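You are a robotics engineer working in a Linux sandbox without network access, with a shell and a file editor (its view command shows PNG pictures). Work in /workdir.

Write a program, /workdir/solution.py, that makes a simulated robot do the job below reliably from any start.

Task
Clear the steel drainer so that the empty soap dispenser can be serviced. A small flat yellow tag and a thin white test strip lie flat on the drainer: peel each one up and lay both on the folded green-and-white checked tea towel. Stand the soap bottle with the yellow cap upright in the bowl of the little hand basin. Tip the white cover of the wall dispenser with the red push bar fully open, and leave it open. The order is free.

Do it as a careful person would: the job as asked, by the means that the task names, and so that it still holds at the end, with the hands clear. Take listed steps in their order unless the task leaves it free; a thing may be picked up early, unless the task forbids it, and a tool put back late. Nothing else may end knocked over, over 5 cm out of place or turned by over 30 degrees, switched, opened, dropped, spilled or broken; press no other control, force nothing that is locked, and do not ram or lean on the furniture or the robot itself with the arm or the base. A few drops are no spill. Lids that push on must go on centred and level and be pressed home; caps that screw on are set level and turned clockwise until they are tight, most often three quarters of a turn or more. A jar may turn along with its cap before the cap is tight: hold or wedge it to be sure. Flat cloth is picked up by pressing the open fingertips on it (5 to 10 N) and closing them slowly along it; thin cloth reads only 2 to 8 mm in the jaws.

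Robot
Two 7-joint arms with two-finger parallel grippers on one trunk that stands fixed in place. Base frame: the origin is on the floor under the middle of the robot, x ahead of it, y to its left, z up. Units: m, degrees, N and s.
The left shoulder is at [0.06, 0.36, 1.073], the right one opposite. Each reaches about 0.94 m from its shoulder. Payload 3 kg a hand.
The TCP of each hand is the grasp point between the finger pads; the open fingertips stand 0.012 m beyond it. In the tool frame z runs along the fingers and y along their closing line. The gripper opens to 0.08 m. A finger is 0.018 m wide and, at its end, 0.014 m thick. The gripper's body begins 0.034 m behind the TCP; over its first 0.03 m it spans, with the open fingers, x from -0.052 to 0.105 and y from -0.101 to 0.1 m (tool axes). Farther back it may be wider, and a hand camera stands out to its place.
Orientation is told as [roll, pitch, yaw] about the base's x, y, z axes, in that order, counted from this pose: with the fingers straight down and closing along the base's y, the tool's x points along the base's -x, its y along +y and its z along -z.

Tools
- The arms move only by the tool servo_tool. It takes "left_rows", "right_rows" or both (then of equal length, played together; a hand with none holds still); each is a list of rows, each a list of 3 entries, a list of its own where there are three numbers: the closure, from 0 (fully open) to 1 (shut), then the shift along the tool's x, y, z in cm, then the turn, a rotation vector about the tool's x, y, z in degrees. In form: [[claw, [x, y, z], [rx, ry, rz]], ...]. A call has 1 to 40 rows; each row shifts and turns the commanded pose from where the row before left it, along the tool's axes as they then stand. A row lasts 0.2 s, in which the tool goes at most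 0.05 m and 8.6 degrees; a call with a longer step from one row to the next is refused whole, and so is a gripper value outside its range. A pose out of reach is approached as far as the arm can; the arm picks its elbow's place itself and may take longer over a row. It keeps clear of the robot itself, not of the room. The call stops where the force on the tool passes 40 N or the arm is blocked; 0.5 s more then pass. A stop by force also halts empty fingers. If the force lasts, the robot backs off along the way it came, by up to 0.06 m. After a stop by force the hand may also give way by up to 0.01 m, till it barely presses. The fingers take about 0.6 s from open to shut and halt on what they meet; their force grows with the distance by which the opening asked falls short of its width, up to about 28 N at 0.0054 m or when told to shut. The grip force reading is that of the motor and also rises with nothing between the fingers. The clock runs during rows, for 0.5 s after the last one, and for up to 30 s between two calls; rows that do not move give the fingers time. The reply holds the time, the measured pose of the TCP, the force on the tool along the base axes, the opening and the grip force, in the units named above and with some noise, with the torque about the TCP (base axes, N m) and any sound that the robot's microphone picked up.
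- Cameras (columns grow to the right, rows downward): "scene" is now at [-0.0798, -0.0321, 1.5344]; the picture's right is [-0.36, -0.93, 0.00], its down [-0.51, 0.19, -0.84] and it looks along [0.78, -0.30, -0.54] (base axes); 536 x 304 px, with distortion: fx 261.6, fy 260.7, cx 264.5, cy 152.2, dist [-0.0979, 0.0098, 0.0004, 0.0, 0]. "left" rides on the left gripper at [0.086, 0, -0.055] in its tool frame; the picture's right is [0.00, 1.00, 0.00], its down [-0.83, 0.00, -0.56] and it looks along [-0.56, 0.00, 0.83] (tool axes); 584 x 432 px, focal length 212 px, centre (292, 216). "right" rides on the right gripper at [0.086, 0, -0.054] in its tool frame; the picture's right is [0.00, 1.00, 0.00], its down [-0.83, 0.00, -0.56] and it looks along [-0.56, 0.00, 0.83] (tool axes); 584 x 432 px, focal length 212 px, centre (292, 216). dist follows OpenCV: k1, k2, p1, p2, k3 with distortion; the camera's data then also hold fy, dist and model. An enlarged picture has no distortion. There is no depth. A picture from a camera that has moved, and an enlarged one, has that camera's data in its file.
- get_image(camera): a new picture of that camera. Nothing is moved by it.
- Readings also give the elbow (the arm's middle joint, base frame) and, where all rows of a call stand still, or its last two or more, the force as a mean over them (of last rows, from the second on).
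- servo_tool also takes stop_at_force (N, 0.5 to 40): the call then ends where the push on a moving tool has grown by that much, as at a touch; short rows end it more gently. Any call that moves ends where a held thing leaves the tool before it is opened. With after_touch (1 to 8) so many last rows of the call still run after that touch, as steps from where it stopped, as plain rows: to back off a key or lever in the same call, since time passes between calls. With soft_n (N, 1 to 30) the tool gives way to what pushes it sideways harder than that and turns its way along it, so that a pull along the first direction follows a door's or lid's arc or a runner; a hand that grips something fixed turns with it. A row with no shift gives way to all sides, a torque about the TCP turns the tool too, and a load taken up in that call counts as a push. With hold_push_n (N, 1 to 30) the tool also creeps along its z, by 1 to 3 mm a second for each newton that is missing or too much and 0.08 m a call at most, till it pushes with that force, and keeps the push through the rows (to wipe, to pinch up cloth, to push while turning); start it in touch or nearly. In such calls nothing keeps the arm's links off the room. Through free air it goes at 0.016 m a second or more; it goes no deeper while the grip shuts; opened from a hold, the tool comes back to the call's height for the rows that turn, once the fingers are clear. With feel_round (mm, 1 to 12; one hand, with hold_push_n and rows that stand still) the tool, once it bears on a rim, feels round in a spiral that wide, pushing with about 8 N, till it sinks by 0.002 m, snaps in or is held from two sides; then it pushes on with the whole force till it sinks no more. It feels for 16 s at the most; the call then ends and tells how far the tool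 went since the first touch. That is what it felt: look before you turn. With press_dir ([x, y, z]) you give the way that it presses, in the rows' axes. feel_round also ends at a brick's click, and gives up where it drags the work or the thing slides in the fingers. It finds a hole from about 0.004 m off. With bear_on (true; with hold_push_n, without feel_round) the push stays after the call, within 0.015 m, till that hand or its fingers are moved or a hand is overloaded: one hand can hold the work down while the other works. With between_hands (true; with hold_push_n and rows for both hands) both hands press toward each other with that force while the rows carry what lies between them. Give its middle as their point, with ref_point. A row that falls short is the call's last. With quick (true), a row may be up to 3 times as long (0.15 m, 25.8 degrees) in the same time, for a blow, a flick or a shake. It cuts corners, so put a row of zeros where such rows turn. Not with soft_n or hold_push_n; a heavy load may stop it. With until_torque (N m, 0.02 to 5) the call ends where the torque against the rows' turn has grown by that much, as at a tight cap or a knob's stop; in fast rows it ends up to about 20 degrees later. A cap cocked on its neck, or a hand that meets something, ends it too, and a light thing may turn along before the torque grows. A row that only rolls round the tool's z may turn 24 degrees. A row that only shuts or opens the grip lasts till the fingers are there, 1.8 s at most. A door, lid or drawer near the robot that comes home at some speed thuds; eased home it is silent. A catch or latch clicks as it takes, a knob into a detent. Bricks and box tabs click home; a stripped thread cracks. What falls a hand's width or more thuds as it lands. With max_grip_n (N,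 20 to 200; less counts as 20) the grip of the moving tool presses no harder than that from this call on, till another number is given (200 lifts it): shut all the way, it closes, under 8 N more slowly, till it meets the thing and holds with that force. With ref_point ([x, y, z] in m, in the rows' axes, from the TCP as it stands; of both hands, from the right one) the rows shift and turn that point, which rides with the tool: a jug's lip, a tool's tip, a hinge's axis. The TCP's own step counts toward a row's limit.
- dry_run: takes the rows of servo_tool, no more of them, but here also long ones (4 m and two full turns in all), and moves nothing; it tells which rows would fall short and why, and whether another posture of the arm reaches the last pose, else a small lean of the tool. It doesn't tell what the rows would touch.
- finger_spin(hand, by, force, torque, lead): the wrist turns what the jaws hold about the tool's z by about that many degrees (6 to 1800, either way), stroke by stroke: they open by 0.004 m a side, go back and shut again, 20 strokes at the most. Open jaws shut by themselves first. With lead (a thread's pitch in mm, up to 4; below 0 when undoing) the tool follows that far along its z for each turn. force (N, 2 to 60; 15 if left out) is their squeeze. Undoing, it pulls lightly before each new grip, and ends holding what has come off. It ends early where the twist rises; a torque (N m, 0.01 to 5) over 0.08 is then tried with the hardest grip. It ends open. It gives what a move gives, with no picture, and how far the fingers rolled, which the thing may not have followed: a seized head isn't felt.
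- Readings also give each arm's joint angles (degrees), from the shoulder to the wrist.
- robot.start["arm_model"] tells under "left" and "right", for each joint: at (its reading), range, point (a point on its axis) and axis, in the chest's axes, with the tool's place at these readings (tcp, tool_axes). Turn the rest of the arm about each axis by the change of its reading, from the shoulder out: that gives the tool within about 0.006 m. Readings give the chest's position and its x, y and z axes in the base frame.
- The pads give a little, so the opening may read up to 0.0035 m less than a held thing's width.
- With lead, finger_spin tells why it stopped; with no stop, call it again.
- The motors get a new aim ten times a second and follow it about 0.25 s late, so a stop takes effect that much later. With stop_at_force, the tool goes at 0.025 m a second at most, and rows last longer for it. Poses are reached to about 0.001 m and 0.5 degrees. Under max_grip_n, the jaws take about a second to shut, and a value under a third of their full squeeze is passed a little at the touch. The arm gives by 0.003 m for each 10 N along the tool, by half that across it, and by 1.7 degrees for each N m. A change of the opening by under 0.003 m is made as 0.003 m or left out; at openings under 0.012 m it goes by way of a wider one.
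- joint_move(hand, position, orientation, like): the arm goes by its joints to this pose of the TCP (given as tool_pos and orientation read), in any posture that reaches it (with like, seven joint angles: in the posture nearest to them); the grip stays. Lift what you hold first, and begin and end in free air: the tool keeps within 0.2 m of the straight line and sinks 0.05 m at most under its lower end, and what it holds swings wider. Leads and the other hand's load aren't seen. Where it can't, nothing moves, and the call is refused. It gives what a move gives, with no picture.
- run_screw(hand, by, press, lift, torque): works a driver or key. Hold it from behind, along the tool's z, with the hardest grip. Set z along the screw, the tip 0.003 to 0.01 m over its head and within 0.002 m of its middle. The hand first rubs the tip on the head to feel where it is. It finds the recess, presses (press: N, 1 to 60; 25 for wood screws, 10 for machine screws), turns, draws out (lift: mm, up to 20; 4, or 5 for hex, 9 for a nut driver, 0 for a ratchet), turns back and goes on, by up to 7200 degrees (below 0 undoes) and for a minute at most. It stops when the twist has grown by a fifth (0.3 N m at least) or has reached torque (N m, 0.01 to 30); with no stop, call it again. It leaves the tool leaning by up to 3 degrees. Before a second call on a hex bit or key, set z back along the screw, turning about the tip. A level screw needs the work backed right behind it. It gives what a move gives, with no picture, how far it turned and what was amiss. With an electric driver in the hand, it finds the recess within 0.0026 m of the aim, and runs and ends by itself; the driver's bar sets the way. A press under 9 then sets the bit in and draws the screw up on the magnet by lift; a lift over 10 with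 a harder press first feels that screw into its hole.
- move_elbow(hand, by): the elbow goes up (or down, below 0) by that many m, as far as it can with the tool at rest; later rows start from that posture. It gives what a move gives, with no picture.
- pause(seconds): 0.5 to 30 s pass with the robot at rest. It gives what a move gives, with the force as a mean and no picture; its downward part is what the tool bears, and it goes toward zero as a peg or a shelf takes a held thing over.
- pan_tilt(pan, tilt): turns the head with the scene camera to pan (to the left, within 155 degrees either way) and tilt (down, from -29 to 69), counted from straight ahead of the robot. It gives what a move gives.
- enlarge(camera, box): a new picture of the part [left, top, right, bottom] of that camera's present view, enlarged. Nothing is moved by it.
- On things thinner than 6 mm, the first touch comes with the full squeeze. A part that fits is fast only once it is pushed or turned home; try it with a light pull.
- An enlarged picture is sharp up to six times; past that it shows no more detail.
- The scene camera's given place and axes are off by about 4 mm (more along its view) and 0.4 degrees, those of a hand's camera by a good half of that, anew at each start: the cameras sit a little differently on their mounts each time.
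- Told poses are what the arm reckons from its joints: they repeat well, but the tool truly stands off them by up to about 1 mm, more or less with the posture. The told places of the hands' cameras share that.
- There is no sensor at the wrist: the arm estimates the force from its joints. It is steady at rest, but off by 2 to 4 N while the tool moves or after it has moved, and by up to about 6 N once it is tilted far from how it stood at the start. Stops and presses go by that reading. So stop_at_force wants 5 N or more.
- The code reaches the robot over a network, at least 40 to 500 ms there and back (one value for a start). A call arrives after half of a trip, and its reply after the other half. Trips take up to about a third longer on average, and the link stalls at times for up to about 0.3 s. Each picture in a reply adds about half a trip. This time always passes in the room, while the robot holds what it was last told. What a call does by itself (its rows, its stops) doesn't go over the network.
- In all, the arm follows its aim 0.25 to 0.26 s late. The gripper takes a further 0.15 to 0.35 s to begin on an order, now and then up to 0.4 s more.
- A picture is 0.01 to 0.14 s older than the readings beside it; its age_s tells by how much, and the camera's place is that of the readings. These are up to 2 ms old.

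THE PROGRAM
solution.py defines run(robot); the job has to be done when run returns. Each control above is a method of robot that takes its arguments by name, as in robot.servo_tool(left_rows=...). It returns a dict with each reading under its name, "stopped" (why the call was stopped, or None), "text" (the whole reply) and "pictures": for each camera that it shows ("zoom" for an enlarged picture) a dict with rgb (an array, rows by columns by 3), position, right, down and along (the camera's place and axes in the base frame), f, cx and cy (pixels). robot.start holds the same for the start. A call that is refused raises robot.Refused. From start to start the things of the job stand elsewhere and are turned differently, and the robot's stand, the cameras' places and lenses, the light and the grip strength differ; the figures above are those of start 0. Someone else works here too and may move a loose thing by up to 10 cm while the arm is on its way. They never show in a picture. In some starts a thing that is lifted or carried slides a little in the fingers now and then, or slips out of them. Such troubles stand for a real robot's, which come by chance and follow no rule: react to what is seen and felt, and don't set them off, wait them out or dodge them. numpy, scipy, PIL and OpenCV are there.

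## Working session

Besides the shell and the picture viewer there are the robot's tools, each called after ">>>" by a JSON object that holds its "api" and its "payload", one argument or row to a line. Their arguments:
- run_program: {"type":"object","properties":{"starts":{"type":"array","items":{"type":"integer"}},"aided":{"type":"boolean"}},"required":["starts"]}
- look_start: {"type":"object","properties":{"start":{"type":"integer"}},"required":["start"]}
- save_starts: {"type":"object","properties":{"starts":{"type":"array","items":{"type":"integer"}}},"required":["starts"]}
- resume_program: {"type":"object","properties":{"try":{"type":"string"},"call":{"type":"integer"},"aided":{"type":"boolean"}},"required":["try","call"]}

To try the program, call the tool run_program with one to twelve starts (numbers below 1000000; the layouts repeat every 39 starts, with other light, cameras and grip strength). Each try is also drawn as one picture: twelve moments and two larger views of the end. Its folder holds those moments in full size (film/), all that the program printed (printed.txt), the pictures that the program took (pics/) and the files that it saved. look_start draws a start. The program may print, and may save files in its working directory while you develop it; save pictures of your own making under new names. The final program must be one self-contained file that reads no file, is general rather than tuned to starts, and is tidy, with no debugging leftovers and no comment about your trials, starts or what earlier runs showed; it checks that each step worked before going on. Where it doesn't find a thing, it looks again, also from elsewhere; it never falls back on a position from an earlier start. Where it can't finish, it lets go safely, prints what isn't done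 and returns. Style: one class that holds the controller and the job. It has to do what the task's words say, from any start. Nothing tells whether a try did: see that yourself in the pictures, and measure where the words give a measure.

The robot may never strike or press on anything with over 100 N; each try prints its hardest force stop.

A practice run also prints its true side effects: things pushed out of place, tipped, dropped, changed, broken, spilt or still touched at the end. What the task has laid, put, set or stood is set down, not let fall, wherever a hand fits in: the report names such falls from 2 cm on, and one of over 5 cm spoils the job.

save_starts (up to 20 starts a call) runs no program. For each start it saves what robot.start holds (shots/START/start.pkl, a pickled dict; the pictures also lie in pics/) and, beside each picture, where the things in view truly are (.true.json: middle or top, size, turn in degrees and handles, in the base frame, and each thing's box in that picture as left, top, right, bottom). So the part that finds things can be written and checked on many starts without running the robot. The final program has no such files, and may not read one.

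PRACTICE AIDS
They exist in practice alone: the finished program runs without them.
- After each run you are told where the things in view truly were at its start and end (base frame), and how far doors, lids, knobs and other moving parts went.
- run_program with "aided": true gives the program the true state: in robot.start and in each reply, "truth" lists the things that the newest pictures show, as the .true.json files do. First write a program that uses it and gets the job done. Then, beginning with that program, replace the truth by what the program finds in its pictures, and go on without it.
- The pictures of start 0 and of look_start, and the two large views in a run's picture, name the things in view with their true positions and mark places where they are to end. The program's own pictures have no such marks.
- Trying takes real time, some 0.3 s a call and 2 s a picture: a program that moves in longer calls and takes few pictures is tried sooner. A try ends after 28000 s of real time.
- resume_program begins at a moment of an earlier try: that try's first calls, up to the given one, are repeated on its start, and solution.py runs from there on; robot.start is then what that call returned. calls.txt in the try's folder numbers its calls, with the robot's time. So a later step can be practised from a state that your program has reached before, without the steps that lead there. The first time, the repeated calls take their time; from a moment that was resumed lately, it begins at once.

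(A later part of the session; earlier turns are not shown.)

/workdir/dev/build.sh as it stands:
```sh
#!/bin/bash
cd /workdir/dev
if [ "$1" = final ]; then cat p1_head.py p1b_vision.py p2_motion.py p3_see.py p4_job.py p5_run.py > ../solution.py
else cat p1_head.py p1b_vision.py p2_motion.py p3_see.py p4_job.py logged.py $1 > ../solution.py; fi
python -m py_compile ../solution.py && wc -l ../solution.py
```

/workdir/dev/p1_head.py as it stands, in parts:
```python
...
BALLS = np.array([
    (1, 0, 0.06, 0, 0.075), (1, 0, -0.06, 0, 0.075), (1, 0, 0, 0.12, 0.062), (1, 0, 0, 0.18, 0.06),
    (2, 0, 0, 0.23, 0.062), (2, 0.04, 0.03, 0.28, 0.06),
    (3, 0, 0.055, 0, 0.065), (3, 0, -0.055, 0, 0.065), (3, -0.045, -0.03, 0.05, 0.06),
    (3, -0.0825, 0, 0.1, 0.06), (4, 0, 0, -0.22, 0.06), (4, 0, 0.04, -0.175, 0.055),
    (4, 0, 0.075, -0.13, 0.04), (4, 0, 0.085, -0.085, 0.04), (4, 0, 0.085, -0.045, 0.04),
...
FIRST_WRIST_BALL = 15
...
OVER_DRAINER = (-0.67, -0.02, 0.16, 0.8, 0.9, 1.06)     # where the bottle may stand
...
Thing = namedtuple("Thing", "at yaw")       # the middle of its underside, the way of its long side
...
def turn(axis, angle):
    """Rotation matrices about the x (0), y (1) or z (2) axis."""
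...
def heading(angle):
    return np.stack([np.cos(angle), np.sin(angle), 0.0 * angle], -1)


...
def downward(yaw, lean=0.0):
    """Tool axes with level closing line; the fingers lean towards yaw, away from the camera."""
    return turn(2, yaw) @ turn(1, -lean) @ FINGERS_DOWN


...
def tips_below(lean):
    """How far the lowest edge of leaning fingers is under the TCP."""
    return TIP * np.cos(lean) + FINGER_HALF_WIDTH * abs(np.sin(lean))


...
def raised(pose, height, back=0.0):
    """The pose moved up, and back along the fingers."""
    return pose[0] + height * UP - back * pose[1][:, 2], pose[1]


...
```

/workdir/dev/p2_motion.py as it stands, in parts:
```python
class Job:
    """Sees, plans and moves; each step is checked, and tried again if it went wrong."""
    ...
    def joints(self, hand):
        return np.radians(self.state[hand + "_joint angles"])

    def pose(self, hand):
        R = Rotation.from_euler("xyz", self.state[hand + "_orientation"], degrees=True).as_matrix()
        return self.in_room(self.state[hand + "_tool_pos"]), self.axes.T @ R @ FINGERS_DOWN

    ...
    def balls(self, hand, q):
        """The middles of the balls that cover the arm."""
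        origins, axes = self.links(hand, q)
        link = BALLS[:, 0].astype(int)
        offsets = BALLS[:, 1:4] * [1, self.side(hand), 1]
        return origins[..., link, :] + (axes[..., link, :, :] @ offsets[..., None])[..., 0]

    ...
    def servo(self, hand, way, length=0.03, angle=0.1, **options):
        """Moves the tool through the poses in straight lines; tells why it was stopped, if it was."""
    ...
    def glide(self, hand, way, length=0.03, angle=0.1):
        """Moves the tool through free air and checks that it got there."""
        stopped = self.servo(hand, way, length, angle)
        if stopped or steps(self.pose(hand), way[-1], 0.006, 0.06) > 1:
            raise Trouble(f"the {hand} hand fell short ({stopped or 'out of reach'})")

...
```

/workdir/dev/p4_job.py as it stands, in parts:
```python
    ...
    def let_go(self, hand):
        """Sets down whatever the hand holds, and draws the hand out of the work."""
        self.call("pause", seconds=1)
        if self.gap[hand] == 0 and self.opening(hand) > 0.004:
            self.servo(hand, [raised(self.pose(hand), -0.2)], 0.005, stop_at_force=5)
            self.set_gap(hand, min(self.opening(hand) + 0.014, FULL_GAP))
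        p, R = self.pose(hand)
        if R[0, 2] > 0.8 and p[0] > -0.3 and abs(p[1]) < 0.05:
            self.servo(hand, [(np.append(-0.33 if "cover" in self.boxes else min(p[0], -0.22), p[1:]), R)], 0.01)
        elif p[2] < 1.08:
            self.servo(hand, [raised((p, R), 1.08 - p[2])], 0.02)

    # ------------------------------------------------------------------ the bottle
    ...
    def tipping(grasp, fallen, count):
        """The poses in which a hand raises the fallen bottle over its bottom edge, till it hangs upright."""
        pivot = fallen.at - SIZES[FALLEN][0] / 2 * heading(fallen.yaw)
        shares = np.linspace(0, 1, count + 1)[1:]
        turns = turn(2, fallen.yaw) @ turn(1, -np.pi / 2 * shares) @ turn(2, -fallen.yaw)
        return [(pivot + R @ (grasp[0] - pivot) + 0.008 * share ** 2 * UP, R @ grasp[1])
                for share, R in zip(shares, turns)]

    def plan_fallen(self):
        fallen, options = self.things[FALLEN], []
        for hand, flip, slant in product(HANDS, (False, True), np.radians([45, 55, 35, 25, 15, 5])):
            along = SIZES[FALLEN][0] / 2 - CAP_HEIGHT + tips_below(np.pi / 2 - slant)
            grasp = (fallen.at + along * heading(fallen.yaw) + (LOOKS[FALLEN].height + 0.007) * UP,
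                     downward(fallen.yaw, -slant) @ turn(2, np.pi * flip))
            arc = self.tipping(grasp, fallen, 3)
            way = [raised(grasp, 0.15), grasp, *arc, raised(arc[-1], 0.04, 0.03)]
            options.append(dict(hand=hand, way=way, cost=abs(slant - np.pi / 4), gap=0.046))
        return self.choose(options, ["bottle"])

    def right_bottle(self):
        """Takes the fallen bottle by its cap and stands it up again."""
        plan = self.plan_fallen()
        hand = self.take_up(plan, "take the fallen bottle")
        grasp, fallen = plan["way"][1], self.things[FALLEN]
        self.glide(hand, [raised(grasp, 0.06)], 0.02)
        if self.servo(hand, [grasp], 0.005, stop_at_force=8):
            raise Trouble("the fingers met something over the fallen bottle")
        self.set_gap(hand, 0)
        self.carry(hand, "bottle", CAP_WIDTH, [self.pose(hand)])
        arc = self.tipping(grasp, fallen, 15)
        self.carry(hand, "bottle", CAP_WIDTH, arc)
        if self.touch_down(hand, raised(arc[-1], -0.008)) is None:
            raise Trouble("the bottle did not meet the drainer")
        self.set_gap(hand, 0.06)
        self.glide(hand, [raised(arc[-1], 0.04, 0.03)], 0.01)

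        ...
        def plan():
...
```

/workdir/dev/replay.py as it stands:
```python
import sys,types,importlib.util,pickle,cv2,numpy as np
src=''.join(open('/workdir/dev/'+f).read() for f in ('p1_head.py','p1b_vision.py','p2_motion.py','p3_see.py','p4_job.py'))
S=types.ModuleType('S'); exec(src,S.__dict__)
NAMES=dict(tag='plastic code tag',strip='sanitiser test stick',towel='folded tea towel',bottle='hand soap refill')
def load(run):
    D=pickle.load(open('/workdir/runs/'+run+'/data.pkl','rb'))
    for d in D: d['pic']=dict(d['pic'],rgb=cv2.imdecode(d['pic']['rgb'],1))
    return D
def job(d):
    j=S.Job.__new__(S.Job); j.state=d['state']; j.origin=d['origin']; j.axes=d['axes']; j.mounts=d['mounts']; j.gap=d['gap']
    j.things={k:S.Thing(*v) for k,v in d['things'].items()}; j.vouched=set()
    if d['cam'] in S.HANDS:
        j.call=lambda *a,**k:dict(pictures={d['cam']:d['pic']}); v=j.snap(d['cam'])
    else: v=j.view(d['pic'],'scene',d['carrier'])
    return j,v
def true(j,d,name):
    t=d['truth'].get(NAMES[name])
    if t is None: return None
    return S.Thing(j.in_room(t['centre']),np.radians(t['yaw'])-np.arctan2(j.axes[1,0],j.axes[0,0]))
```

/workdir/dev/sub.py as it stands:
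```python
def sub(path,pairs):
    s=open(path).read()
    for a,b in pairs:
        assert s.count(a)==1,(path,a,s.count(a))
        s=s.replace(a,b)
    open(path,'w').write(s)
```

>>> {"api": "run_program", "payload": {
  "starts": [309,2037,2036,2038,101,2041],
  "aided": true
}}

```text
start 309: the program ran to its end; ended at 467 s after 310 calls; force stops 0; side effects: none; picture: runs/047_start309/film.png
truly, at the start (base frame, m): plastic code tag middle [0.6, 0.313, 0.913], turned -21.0 degrees; folded tea towel middle [0.662, 0.48, 0.92], turned -49.0 degrees; sanitiser test stick middle [0.389, 0.479, 0.914], turned -77.0 degrees; hand soap refill middle [0.591, 0.216, 0.984], turned 123.0 degrees; hand soap dispenser cover middle [0.879, -0.008, 1.306], turned to 0.0 degrees (shut 0.0, open 85.0); hand sanitiser push bar middle [0.841, -0.186, 1.18], slid to -0.0 (shut 0.0, open 0.012); hand sanitiser dispenser cover middle [0.879, -0.186, 1.306], turned to 0.0 degrees (shut 0.0, open 85.0); upper linen drawer middle [0.623, -0.69, 1.074], slid to 0.0 (shut 0.0, open 0.336)
truly, at the end (base frame, m): plastic code tag middle [0.6, 0.313, 0.913], turned -21.0 degrees; folded tea towel middle [0.662, 0.48, 0.92], turned -49.0 degrees; sanitiser test stick middle [0.389, 0.479, 0.914], turned -77.0 degrees; hand soap refill middle [0.765, -0.112, 0.852], turned 86.0 degrees; hand soap dispenser cover middle [0.879, -0.008, 1.306], turned to 0.0 degrees (shut 0.0, open 85.0); upper linen drawer middle [0.623, -0.69, 1.074], slid to 0.0 (shut 0.0, open 0.336)
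truly, parts that move: hand soap dispenser cover turns from 0 (shut) to 85 (open) degrees: 0 at the start, 0 to 0 on the way, 0 at the end; hand sanitiser push bar slides from 0 (shut) to 12 (open) mm: -0 at the start, -0 to -0 on the way, -0 at the end; hand sanitiser dispenser cover turns from 0 (shut) to 85 (open) degrees: 0 at the start, 0 to 0 on the way, 0 at the end; upper linen drawer slides from 0 (shut) to 336 (open) mm: 0 at the start, 0 to 0 on the way, 0 at the end; hand soap push bar slides from 0 (shut) to 12 (open) mm: -0 at the start, -0 to -0 on the way, -0 at the end; right door of the right wall cupboard slides from 0 (shut) to 380 (open) mm: 0 at the start, 0 to 0 on the way, 0 at the end
Trouble: the bottle is nowhere to be seen.
Trouble: the bottle is nowhere to be seen.
Trouble: the bottle is nowhere to be seen.
Trouble: the bottle is not in the fingers.
The job is done.
room err [ 5. -1.] yaw -0.19 -> [-0.8 -0.8]  | ['toppled', 'search bottle', 'search bottle', 'search bottle', 'search bottle', 'righted tilt 0']

start 2037: the program ran to its end; ended at 512 s after 323 calls; force stops 0; side effects: none; picture: runs/047_start2037/film.png
truly, at the start (base frame, m): plastic code tag middle [0.533, 0.31, 0.913], turned 153.0 degrees; folded tea towel middle [0.629, 0.779, 0.92], turned -139.0 degrees; sanitiser test stick middle [0.397, 0.373, 0.914], turned 116.0 degrees; hand soap refill middle [0.534, 0.578, 0.984], turned 22.0 degrees; hand soap dispenser cover middle [0.879, 0.092, 1.306], turned to 0.0 degrees (shut 0.0, open 85.0); upper linen drawer middle [0.623, -0.59, 1.074], slid to 0.0 (shut 0.0, open 0.336); hand sanitiser push bar middle [0.841, -0.086, 1.18], slid to -0.0 (shut 0.0, open 0.012); hand sanitiser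 dispenser cover middle [0.879, -0.086, 1.306], turned to 0.0 degrees (shut 0.0, open 85.0)
truly, at the end (base frame, m): plastic code tag middle [0.533, 0.31, 0.913], turned 153.0 degrees; folded tea towel middle [0.629, 0.779, 0.92], turned -139.0 degrees; sanitiser test stick middle [0.397, 0.373, 0.914], turned 116.0 degrees; hand soap refill middle [0.769, -0.009, 0.852], turned -53.0 degrees; hand soap dispenser cover middle [0.879, 0.092, 1.306], turned to 0.0 degrees (shut 0.0, open 85.0); upper linen drawer middle [0.623, -0.59, 1.074], slid to 0.0 (shut 0.0, open 0.336)
truly, parts that move: hand soap dispenser cover turns from 0 (shut) to 85 (open) degrees: 0 at the start, 0 to 0 on the way, 0 at the end; upper linen drawer slides from 0 (shut) to 336 (open) mm: 0 at the start, 0 to 0 on the way, 0 at the end; hand sanitiser push bar slides from 0 (shut) to 12 (open) mm: -0 at the start, -0 to -0 on the way, -0 at the end; hand sanitiser dispenser cover turns from 0 (shut) to 85 (open) degrees: 0 at the start, 0 to 0 on the way, 0 at the end; hand soap push bar slides from 0 (shut) to 12 (open) mm: -0 at the start, -0 to -0 on the way, -0 at the end; right door of the right wall cupboard slides from 0 (shut) to 380 (open) mm: 0 at the start, 0 to 0 on the way, 0 at the end
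Trouble: the bottle is nowhere to be seen.
Trouble: the hand does not see the bottle where it was.
Trouble: the hand does not see the bottle where it was.
Trouble: the bottle is not in the fingers.
The job is done.
room err [-7. -3.] yaw -0.11 -> [0.9 0.7]  | ['toppled', 'search bottle', 'search bottle', 'righted tilt 0', 'toppled', 'search bottle', 'false bottle 0.84 #34', 'false bottle 0.83 #35', 'search bottle', 'false bottle 0.96 #43', 'false bottle 0.84 #44', 'search bottle', 'righted tilt 0']

start 2036: the program ran to its end; ended at 827 s after 620 calls; force stops 0; side effects: soap unit refill tipped; picture: runs/047_start2036/film.png
truly, at the start (base frame, m): plastic code tag middle [0.489, -0.092, 0.913], turned -79.0 degrees; folded tea towel middle [0.703, -0.24, 0.92], turned -124.0 degrees; sanitiser test stick middle [0.467, 0.049, 0.914], turned -147.0 degrees; hand soap refill middle [0.529, -0.291, 0.984], turned -138.0 degrees; hand basin top [0.411, -0.605, 0.78], turned -135.0 degrees; hand soap dispenser cover middle [0.545, -0.627, 1.306], turned to 0.0 degrees (shut 0.0, open 85.0)
truly, at the end (base frame, m): plastic code tag middle [0.489, -0.092, 0.913], turned -79.0 degrees; folded tea towel middle [0.703, -0.24, 0.92], turned -124.0 degrees; sanitiser test stick middle [0.467, 0.049, 0.914], turned -147.0 degrees; hand soap refill middle [0.595, -0.364, 0.939], turned -139.0 degrees; hand basin top [0.411, -0.605, 0.78], turned -135.0 degrees; hand soap dispenser cover middle [0.545, -0.627, 1.306], turned to 0.0 degrees (shut 0.0, open 85.0)
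truly, parts that move: hand soap dispenser cover turns from 0 (shut) to 85 (open) degrees: 0 at the start, 0 to 0 on the way, 0 at the end; hand soap push bar slides from 0 (shut) to 12 (open) mm: -0 at the start, -0 to -0 on the way, -0 at the end; hand sanitiser dispenser cover turns from 0 (shut) to 85 (open) degrees: 0 at the start, 0 to 0 on the way, 0 at the end; hand sanitiser push bar slides from 0 (shut) to 12 (open) mm: -0 at the start, -0 to -0 on the way, -0 at the end
Trouble: neither arm can take the fallen bottle.
Trouble: the hand does not see the bottle where it was.
Trouble: neither arm can take the fallen bottle.
Trouble: the hand does not see the bottle where it was.
Trouble: neither arm can take the fallen bottle.
Trouble: the hand does not see the bottle where it was.
Trouble: neither arm can take the fallen bottle.
Trouble: neither arm can take the fallen bottle.
Trouble: neither arm can take the fallen bottle.
Trouble: neither arm can take the fallen bottle.
Trouble: neither arm can take the fallen bottle.
Trouble: neither arm can take the fallen bottle.
Trouble: the hand does not see the bottle where it was.
Not done: stand the soap bottle in the basin.
room err [1.1 8.3] yaw 0.29 -> [2.  0.5]  | ['toppled', 'search bottle', 'search bottle', 'false bottle 0.81 #20', 'false bottle 0.86 #21', 'search bottle', 'search bottle', 'false bottle 0.93 #37', 'search bottle', 'search bottle', 'false bottle 0.81 #54', 'false bottle 0.87 #55', 'search bottle', 'search bottle', 'search bottle', 'search bottle', 'search bottle', 'search bottle', 'search bottle', 'false bottle 0.91 #116']

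start 2038: the program ran to its end; ended at 344 s after 226 calls; force stops 0; side effects: none; picture: runs/047_start2038/film.png
truly, at the start (base frame, m): plastic code tag middle [0.321, -0.002, 0.913], turned -65.0 degrees; folded tea towel middle [0.514, 0.377, 0.92], turned 124.0 degrees; sanitiser test stick middle [0.402, 0.056, 0.914], turned -108.0 degrees; hand soap refill middle [0.649, 0.022, 0.984], turned -7.0 degrees; hand basin top [0.768, -0.387, 0.78], turned -90.0 degrees; hand soap dispenser cover middle [0.879, -0.308, 1.306], turned to 0.0 degrees (shut 0.0, open 85.0)
truly, at the end (base frame, m): plastic code tag middle [0.321, -0.002, 0.913], turned -65.0 degrees; folded tea towel middle [0.514, 0.377, 0.92], turned 124.0 degrees; sanitiser test stick middle [0.402, 0.056, 0.914], turned -108.0 degrees; hand soap refill middle [0.765, -0.414, 0.852], turned -46.0 degrees; hand soap dispenser cover middle [0.879, -0.308, 1.306], turned to 0.0 degrees (shut 0.0, open 85.0)
truly, parts that move: hand soap dispenser cover turns from 0 (shut) to 85 (open) degrees: 0 at the start, 0 to 0 on the way, 0 at the end; right door of the right wall cupboard slides from 0 (shut) to 380 (open) mm: 0 at the start, 0 to 0 on the way, 0 at the end; hand sanitiser dispenser cover turns from 0 (shut) to 85 (open) degrees: 0 at the start, 0 to 0 on the way, 0 at the end; hand soap push bar slides from 0 (shut) to 12 (open) mm: -0 at the start, -0 to -0 on the way, -0 at the end; hand sanitiser push bar slides from 0 (shut) to 12 (open) mm: -0 at the start, -0 to -0 on the way, -0 at the end
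Trouble: the hand does not see the bottle where it was.
Trouble: the bottle is nowhere to be seen.
The job is done.
room err [ 1.4 -0.6] yaw -0.21 -> [ 0.1 -0.8]  | ['toppled', 'false bottle 0.81 #11', 'search bottle', 'search bottle', 'righted tilt 0']

start 101: the program ran to its end; ended at 247 s after 139 calls; force stops 0; side effects: none; picture: runs/047_start101/film.png
truly, at the start (base frame, m): plastic code tag middle [0.464, 0.268, 0.913], turned -173.0 degrees; folded tea towel middle [0.76, 0.596, 0.92], turned 9.0 degrees; sanitiser test stick middle [0.547, 0.307, 0.914], turned -98.0 degrees; hand soap refill middle [0.619, 0.203, 0.984], turned -2.0 degrees; hand soap dispenser cover middle [0.879, -0.008, 1.306], turned to 0.0 degrees (shut 0.0, open 85.0); hand sanitiser push bar middle [0.841, -0.186, 1.18], slid to -0.0 (shut 0.0, open 0.012); hand sanitiser dispenser cover middle [0.879, -0.186, 1.306], turned to 0.0 degrees (shut 0.0, open 85.0); upper linen drawer middle [0.623, -0.69, 1.074], slid to 0.0 (shut 0.0, open 0.336)
truly, at the end (base frame, m): plastic code tag middle [0.464, 0.268, 0.913], turned -173.0 degrees; folded tea towel middle [0.76, 0.596, 0.92], turned 9.0 degrees; sanitiser test stick middle [0.547, 0.307, 0.914], turned -98.0 degrees; hand soap refill middle [0.761, -0.118, 0.852], turned -39.0 degrees; hand basin top [0.768, -0.087, 0.78], turned -90.0 degrees; hand soap dispenser cover middle [0.879, -0.008, 1.306], turned to 0.0 degrees (shut 0.0, open 85.0); upper linen drawer middle [0.623, -0.69, 1.074], slid to 0.0 (shut 0.0, open 0.336)
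truly, parts that move: hand soap dispenser cover turns from 0 (shut) to 85 (open) degrees: 0 at the start, 0 to 0 on the way, 0 at the end; hand sanitiser push bar slides from 0 (shut) to 12 (open) mm: -0 at the start, -0 to -0 on the way, -0 at the end; hand sanitiser dispenser cover turns from 0 (shut) to 85 (open) degrees: 0 at the start, 0 to 0 on the way, 0 at the end; upper linen drawer slides from 0 (shut) to 336 (open) mm: 0 at the start, 0 to 0 on the way, 0 at the end; hand soap push bar slides from 0 (shut) to 12 (open) mm: -0 at the start, -0 to -0 on the way, -0 at the end; towel dispenser cover turns from 0 (shut) to 54 (open) degrees: 0 at the start, 0 to 0 on the way, 0 at the end
The job is done.
room err [11.   9.4] yaw 0.44 -> [-2.1  1. ]  | ['toppled', 'search bottle', 'righted tilt 0']

start 2041: the program ran to its end; ended at 538 s after 295 calls; force stops 0; side effects: none; picture: runs/047_start2041/film.png
truly, at the start (base frame, m): plastic code tag middle [0.359, 0.038, 0.913], turned 55.0 degrees; folded tea towel middle [0.672, 0.322, 0.92], turned -2.0 degrees; sanitiser test stick middle [0.346, 0.31, 0.914], turned 179.0 degrees; hand soap refill middle [0.607, 0.134, 0.984], turned 35.0 degrees; hand basin top [0.768, -0.287, 0.78], turned -90.0 degrees; hand soap dispenser cover middle [0.879, -0.208, 1.306], turned to 0.0 degrees (shut 0.0, open 85.0); right door of the right wall cupboard middle [0.574, 0.303, 1.834], slid to 0.0 (shut 0.0, open 0.38)
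truly, at the end (base frame, m): plastic code tag middle [0.359, 0.038, 0.913], turned 55.0 degrees; folded tea towel middle [0.672, 0.322, 0.92], turned -2.0 degrees; sanitiser test stick middle [0.346, 0.31, 0.914], turned 179.0 degrees; hand soap refill middle [0.608, 0.131, 0.984], turned 35.0 degrees; hand soap dispenser cover middle [0.879, -0.208, 1.306], turned to 0.0 degrees (shut 0.0, open 85.0)
truly, parts that move: hand soap dispenser cover turns from 0 (shut) to 85 (open) degrees: 0 at the start, 0 to 0 on the way, 0 at the end; right door of the right wall cupboard slides from 0 (shut) to 380 (open) mm: 0 at the start, 0 to 0 on the way, 0 at the end; hand soap push bar slides from 0 (shut) to 12 (open) mm: -0 at the start, -0 to -0 on the way, -0 at the end; hand sanitiser dispenser cover turns from 0 (shut) to 85 (open) degrees: 0 at the start, 0 to 0 on the way, 0 at the end; hand sanitiser push bar slides from 0 (shut) to 12 (open) mm: -0 at the start, -0 to -0 on the way, -0 at the end; sink tap spout turns from 0 (shut) to 88 (open) degrees: 0 at the start, 0 to 0 on the way, 0 at the end
Trouble: the bottle is not in the fingers.
Trouble: the hand does not see the bottle where it was.
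Trouble: the bottle is not in the fingers.
Trouble: no free way for the left arm.
Trouble: no free way for the left arm.
Trouble: no free way for the left arm.
Trouble: no free way for the left arm.
Trouble: no free way for the left arm.
Trouble: no free way for the left arm.
Trouble: no free way for the left arm.
Trouble: no free way for the left arm.
Trouble: no free way for the left arm.
Trouble: no free way for the left arm.
Trouble: no free way for the left arm.
Trouble: no free way for the left arm.
Trouble: no free way for the left arm.
Trouble: no free way for the left arm.
Trouble: no free way for the left arm.
Trouble: no free way for the left arm.
Trouble: no free way for the left arm.
Trouble: no free way for the left arm.
Trouble: no free way for the left arm.
Not done: stand the soap bottle in the basin.
room err [ 0.4 -1.6] yaw 0.01 -> [1.5 0.5]  | ['toppled', 'search bottle', 'false bottle 0.82 #16', 'false bottle 0.81 #21', 'search bottle', 'leg off 4 cm clr 0.091', 'search bottle', 'righted tilt 0']
```

```bash
cd /workdir/dev; n=$(grep -n "righted" /workdir/runs/047_start2041/log.txt | cut -d: -f1); sed -n "$((n-22)),$((n+14))p" /workdir/runs/047_start2041/log.txt | cut -c1-200; echo; grep -n "fallen bottle 0\|PLAN None" /workdir/runs/047_start2036/log.txt | head -8; echo; for s in 309 2037 2041; do grep -B4 "TROUBLE the bottle is not in" /workdir/runs/047_start$s/log.txt | cut -c1-220; done
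```

```text
  t355.5 joint r [-0.3193  0.0353  1.2451] q [3, 8, 19, 84, -8, 91, -23] F [ 0.2  0.4 -0.2] g 0.0799 0.0 clr 0.088 dq 2 de 0.001
  t356.9 joint r [-0.4055 -0.1341  1.3191] q [-6, -12, 9, 95, -3, 98, -27] F [ 0.7 -1.2 -1.2] g 0.0799 0.2 clr 0.105 dq 1 de 0.002
  t358.3 joint r [-0.5389 -0.2427  1.3582] q [-14, -30, 0, 105, 0, 105, -30] F [ 0.4 -0.5 -0.7] g 0.0799 0.0 clr 0.128 dq 1 de 0.002
  t359.9 joint l [-0.6709  0.4849  1.5856] q [16, -24, 3, 57, 0, 132, -30] F [ 1.6  0.2 -0.6] g 0.0799 0.1 clr 0.138 dq 0 de 0.001
  t361.5 joint l [-0.552   0.3162  1.506 ] q [22, -3, 14, 53, 1, 125, -30] F [ 2.3  1.9 -1.2] g 0.0799 0.0 clr 0.088 dq 9 de 0.003
  t363.2 joint l [-0.5405  0.1133  1.3638] q [45, 17, 10, 50, 0, 117, -29] F [ 4.4 -0.7  1.3] g 0.0799 0.2 clr 0.121 dq 2 de 0.001
  t364.6 joint l [-0.4317  0.1271  1.297 ] q [51, 25, -9, 50, -1, 110, -31] F [ 0.8 -0.3  1.1] g 0.0799 0.0 clr 0.082 dq 3 de 0.002
  t366.1 joint l [-0.3459  0.1588  1.257 ] q [59, 32, -29, 49, -2, 102, -34] F [0.8 1.5 0.2] g 0.0799 0.1 clr 0.065 dq 2 de 0.002
  t367.5 joint l [-0.2926  0.1885  1.2581] q [65, 38, -46, 49, -3, 96, -36] F [-0.2  0.   1.5] g 0.0799 0.1 clr 0.073 dq 3 de 0.003
  t368.7 joint l [-0.2646  0.2003  1.1713] q [58, 43, -45, 51, 12, 95, -36] F [1.  1.1 0.4] g 0.0799 0.0 clr 0.086 dq 2 de 0.003
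  t370.0 joint l [-0.2411  0.2179  1.0958] q [52, 46, -42, 55, 25, 92, -35] F [ 3.2 -0.   1.2] g 0.0799 0.0 clr 0.067 dq 4 de 0.006
  t371.7 servo l [-0.2408  0.2178  1.0957] q [51, 46, -42, 54, 26, 92, -35] F [ 1.9  0.5 -0.2] g 0.0459 0.2 clr 0.067
  t373.4 servo l [-0.2408  0.2167  1.0057] q [54, 46, -40, 68, 25, 80, -37] F [3.  0.9 0.2] g 0.0459 0.1 clr -0.022
  t376.8 servo l [-0.2407  0.217   0.9447] q [55, 50, -39, 72, 28, 73, -38] F [2.4 0.5 2.3] g 0.0459 0.0 clr -0.036
  t378.1 servo l [-0.2407  0.2169  0.9448] q [55, 50, -39, 72, 28, 73, -38] F [1.2 0.4 3.4] g 0.0266 42.2 clr -0.036
  t379.0 servo l [-0.2407  0.2169  0.9448] q [55, 50, -39, 72, 28, 73, -38] F [1.9 0.5 2.9] g 0.0266 41.6 clr -0.036
  t387.8 servo l [-0.3264  0.3362  1.0586] q [47, 0, -31, 134, 120, 44, -140] F [  5.3  -4.8 -11.2] g 0.0263 42.4 clr -0.024
  t389.5 servo l [-0.341   0.3561  1.0569] q [45, -1, -33, 140, 127, 57, -149] F [  4.4  -2.8 -12.8] g 0.0263 41.7 clr -0.041
  t391.0 servo l [-0.3404  0.3555  1.0554] q [44, 0, -33, 140, 127, 58, -149] F [  4.4  -2.6 -10.6] g 0.0263 42.1 clr -0.044 stopped in row 1 (left hand): the force on the tool changed ..
TOUCH 0.006388378804202288
  t392.4 servo l [-0.3404  0.3556  1.0555] q [44, 0, -33, 140, 127, 58, -149] F [ 3.7 -2.9 -7. ] g 0.0603 0.2 clr -0.045
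  t394.4 servo l [-0.3589  0.3791  1.0986] q [43, -11, -33, 143, 121, 51, -146] F [ 5.1 -2.5 -4.9] g 0.0603 0.0 clr -0.024
FLAG righted tilt 0
=== END bottle real 126 {'tag': 0, 'strip': 0, 'towel': 0, 'bottle': 0, 'fallen bottle': 0}
    see #44 zoom bottle 0.99 [-0.33   0.34   0.912] -0 err [1 1 0] 0 all [0.99, 0.31, 0.21]
SURVEY {'bottle': Thing(at=array([-0.3298,  0.3397,  0.912 ]), yaw=np.float64(-0.0034906585039886583))}
PLAN left cost 0.00 room 0.088 play 55 0.2s
    see #45 zoom bottle 1.00 [-0.33   0.34   0.912] 35 err [1 1 0] 0 all [1.0, 0.3, 0.19]
SURVEY {'bottle': Thing(at=array([-0.3298,  0.3399,  0.912 ]), yaw=np.float64(0.6108652381980153))}
=== WORK bottle
PLAN left cost 0.04 room 0.061 play 35 0.0s
TROUBLE no free way for the left arm
=== END bottle real 5 {'tag': 0, 'strip': 0, 'towel': 0, 'bottle': 0, 'fallen bottle': 0}
    see #46 zoom bottle 0.99 [-0.33   0.34   0.912] 35 err [1 1 0] 0 all [0.99, 0.3, 0.2]
SURVEY {'bottle': Thing(at=array([-0.3298,  0.3399,  0.912 ]), yaw=np.float64(0.6108652381980153))}
=== WORK bottle
PLAN right cost 0.08 room 0.061 play 31 0.0s

87:    see #13 right fallen bottle 0.80 [-0.211  0.224  0.912] 355 err [-2  2  0] -1 all [0.8, 0.58, 0.54]
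94:    see #14 right fallen bottle 0.70 [-0.211  0.225  0.912] 355 err [-1  3  0] -1 all [0.7, 0.47, 0.41]
95:    see #14 right fallen bottle 0.81 [-0.21   0.218  0.912] 360 err [ 0 -4  0] 4 all [0.81, 0.52, 0.49]
97:    see #14 right fallen bottle 0.58 [-0.211  0.224  0.912] 354 err [-2  2  0] -2 all [0.58, 0.46, 0.44]
98:PLAN None 0.0s
208:    see #30 right fallen bottle 0.75 [-0.208  0.224  0.912] 354 err [1 2 0] -2 all [0.75, 0.49, 0.49]
223:    see #31 right fallen bottle 0.68 [-0.211  0.222  0.912] 356 err [-1  0  0] 1 all [0.68]
224:    see #31 right fallen bottle 0.68 [-0.211  0.222  0.912] 356 err [-1  0  0] 1 all [0.68, 0.6, 0.49]

  t376.9 servo r [-0.3406  0.2301  1.0745] q [48, 39, -2, 66, 5, 61, -14] F [-0.1 -2.1 -0.6] g 0.07 0.1 clr 0.027
  t378.6 servo r [-0.3395  0.2302  1.0524] q [48, 39, -2, 68, 5, 58, -14] F [-0.4 -0.   1.9] g 0.07 0.0 clr 0.005
  t380.3 servo r [-0.3396  0.2302  1.0527] q [48, 39, -2, 68, 5, 58, -14] F [-0.2 -0.5  1.7] g 0.0267 31.9 clr 0.006
  t382.1 servo r [-0.3401  0.2294  1.0877] q [48, 38, -2, 65, 5, 62, -14] F [ 0.5  0.9 -0.7] g 0.0 24.7 clr 0.038 stopped in row 5 (right hand): the held thing left the tool; the commanded pose is now the measured one
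TROUBLE the bottle is not in the fingers
  t421.6 servo l [-0.4004  0.4841  1.052 ] q [-22, -9, -2, 136, -8, 38, 22] F [-0.3  0.2  1. ] g 0.0699 0.0 clr 0.002
  t423.6 servo l [-0.4001  0.4841  1.0525] q [-22, -9, -2, 136, -8, 39, 22] F [1.9 0.1 1.4] g 0.0267 41.3 clr 0.002
  t425.3 servo l [-0.4003  0.4847  1.0876] q [-22, -11, -2, 133, -6, 44, 20] F [ 1.1  0.2 -4.9] g 0.0267 41.0 clr 0.038
  t427.9 servo l [-0.3721  0.4188  1.088 ] q [-18, -11, 2, 132, -6, 44, 22] F [ 1.  -0.7 -0.5] g 0.0 31.3 clr 0.038 stopped in row 10 (left hand): the held thing left the tool; the commanded pose is now the measured one
TROUBLE the bottle is not in the fingers
  t140.3 servo l [-0.2354  0.2026  0.9457] q [54, 52, -38, 67, 28, 74, -39] F [3.  1.9 1.1] g 0.0459 0.1 clr -0.035
  t141.8 servo l [-0.2354  0.2024  0.946 ] q [54, 52, -38, 68, 28, 74, -39] F [3.3 2.5 1.2] g 0.0263 41.7 clr -0.034
  t142.7 servo l [-0.2354  0.2024  0.946 ] q [54, 52, -38, 68, 28, 74, -39] F [3.7 2.2 0.8] g 0.0263 42.0 clr -0.034
  t149.3 servo l [-0.2899  0.2834  1.0506] q [48, 10, -24, 120, 93, 28, -110] F [ 5.4 -3.2 -3.6] g 0.0 32.5 clr -0.024 stopped in row 31 (left hand): the held thing left the tool; the commanded pose is now the measured o
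TROUBLE the bottle is not in the fingers
--
  t271.7 servo l [-0.2416  0.2154  0.9462] q [60, 53, -47, 71, 34, 75, -42] F [ 2.4  0.8 -0.4] g 0.0459 0.0 clr -0.035
  t273.2 servo l [-0.2415  0.2153  0.9459] q [60, 53, -47, 71, 34, 75, -42] F [ 2.6  1.2 -0.1] g 0.0263 42.4 clr -0.035
  t274.1 servo l [-0.2415  0.2153  0.9459] q [60, 53, -47, 71, 34, 75, -42] F [2.9 1.2 0.1] g 0.0263 42.1 clr -0.035
  t275.8 servo l [-0.2478  0.2239  0.9736] q [64, 42, -48, 87, 39, 61, -48] F [2.3 0.5 0. ] g 0.0 32.8 clr -0.030 stopped in row 7 (left hand): the held thing left the tool; the commanded pose is now the measured one
TROUBLE the bottle is not in the fingers
```

```bash
cd /workdir/dev; cat > /tmp/e.py <<'E'
from sub import sub
sub('p4_job.py',[('''        p, R = self.pose(hand)
        if R[0, 2] > 0.8''','''        p, R = self.pose(hand)
        lowest = (self.balls(hand, self.joints(hand))[:, 2] - BALLS[:, 4])[FIRST_WRIST_BALL:].min()
        if R[0, 2] > 0.8'''),
('''        elif p[2] < 1.08:
            self.servo(hand, [raised((p, R), 1.08 - p[2])], 0.02)
''','''        elif lowest < OVER_DRAINER[-1]:
            self.servo(hand, [raised((p, R), OVER_DRAINER[-1] + 0.006 - lowest)], 0.02)
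'''),
("*arc, raised(arc[-1], 0.04, 0.03)]","*arc, raised(arc[-1], 0.07, 0.03)]"),
("self.glide(hand, [raised(arc[-1], 0.04, 0.03)], 0.01)","self.glide(hand, plan[\"way\"][-1:], 0.01)"),
])
E
PYTHONPATH=. python /tmp/e.py; ./build.sh exp.py; python - <<'E'
from replay import *
import numpy as np
for flip in (0,1):
  for slant in (5,15,25,35,45,55):
    f=S.Thing(np.array([0,0,S.DRAINER_Z]),0.0); sl=np.radians(slant)
    along=0.072-0.017+S.tips_below(np.pi/2-sl)
    g=(f.at+along*S.heading(0.0)+0.0335*S.UP,S.downward(0.0,-sl)@S.turn(2,np.pi*flip))
    p,R=S.raised(S.Job.tipping(g,f,3)[-1],0.07,0.03)
    B=S.BALLS[S.BALLS[:,0]==6]; print(flip,slant,p.round(3),((p+B[:,1:4]@R.T)[:,2]-B[:,4]).min().round(3))
E
```

```text
1548 ../solution.py
0 5 [-0.135  0.     1.13 ] 1.025
0 15 [-0.134  0.     1.137] 1.045
0 25 [-0.133  0.     1.143] 1.065
0 35 [-0.13   0.     1.148] 1.087
0 45 [-0.127  0.     1.153] 1.109
0 55 [-0.123  0.     1.157] 1.131
1 5 [-0.135  0.     1.13 ] 1.077
1 15 [-0.134  0.     1.137] 1.1
1 25 [-0.133  0.     1.143] 1.122
1 35 [-0.13   0.     1.148] 1.131
1 45 [-0.127  0.     1.153] 1.137
1 55 [-0.123  0.     1.157] 1.141
```

```bash
cd /workdir/dev; ./build.sh final; awk 'length>120{print FILENAME": "FNR}' ../solution.py; python -m pyflakes ../solution.py 2>&1 | head; grep -n "missed\|truth\|open(" ../solution.py; mkdir -p v3; cp p*.py v3/; cp ../solution.py final_v3.txt
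```

```text
1416 ../solution.py
python3.13: No module named pyflakes
```

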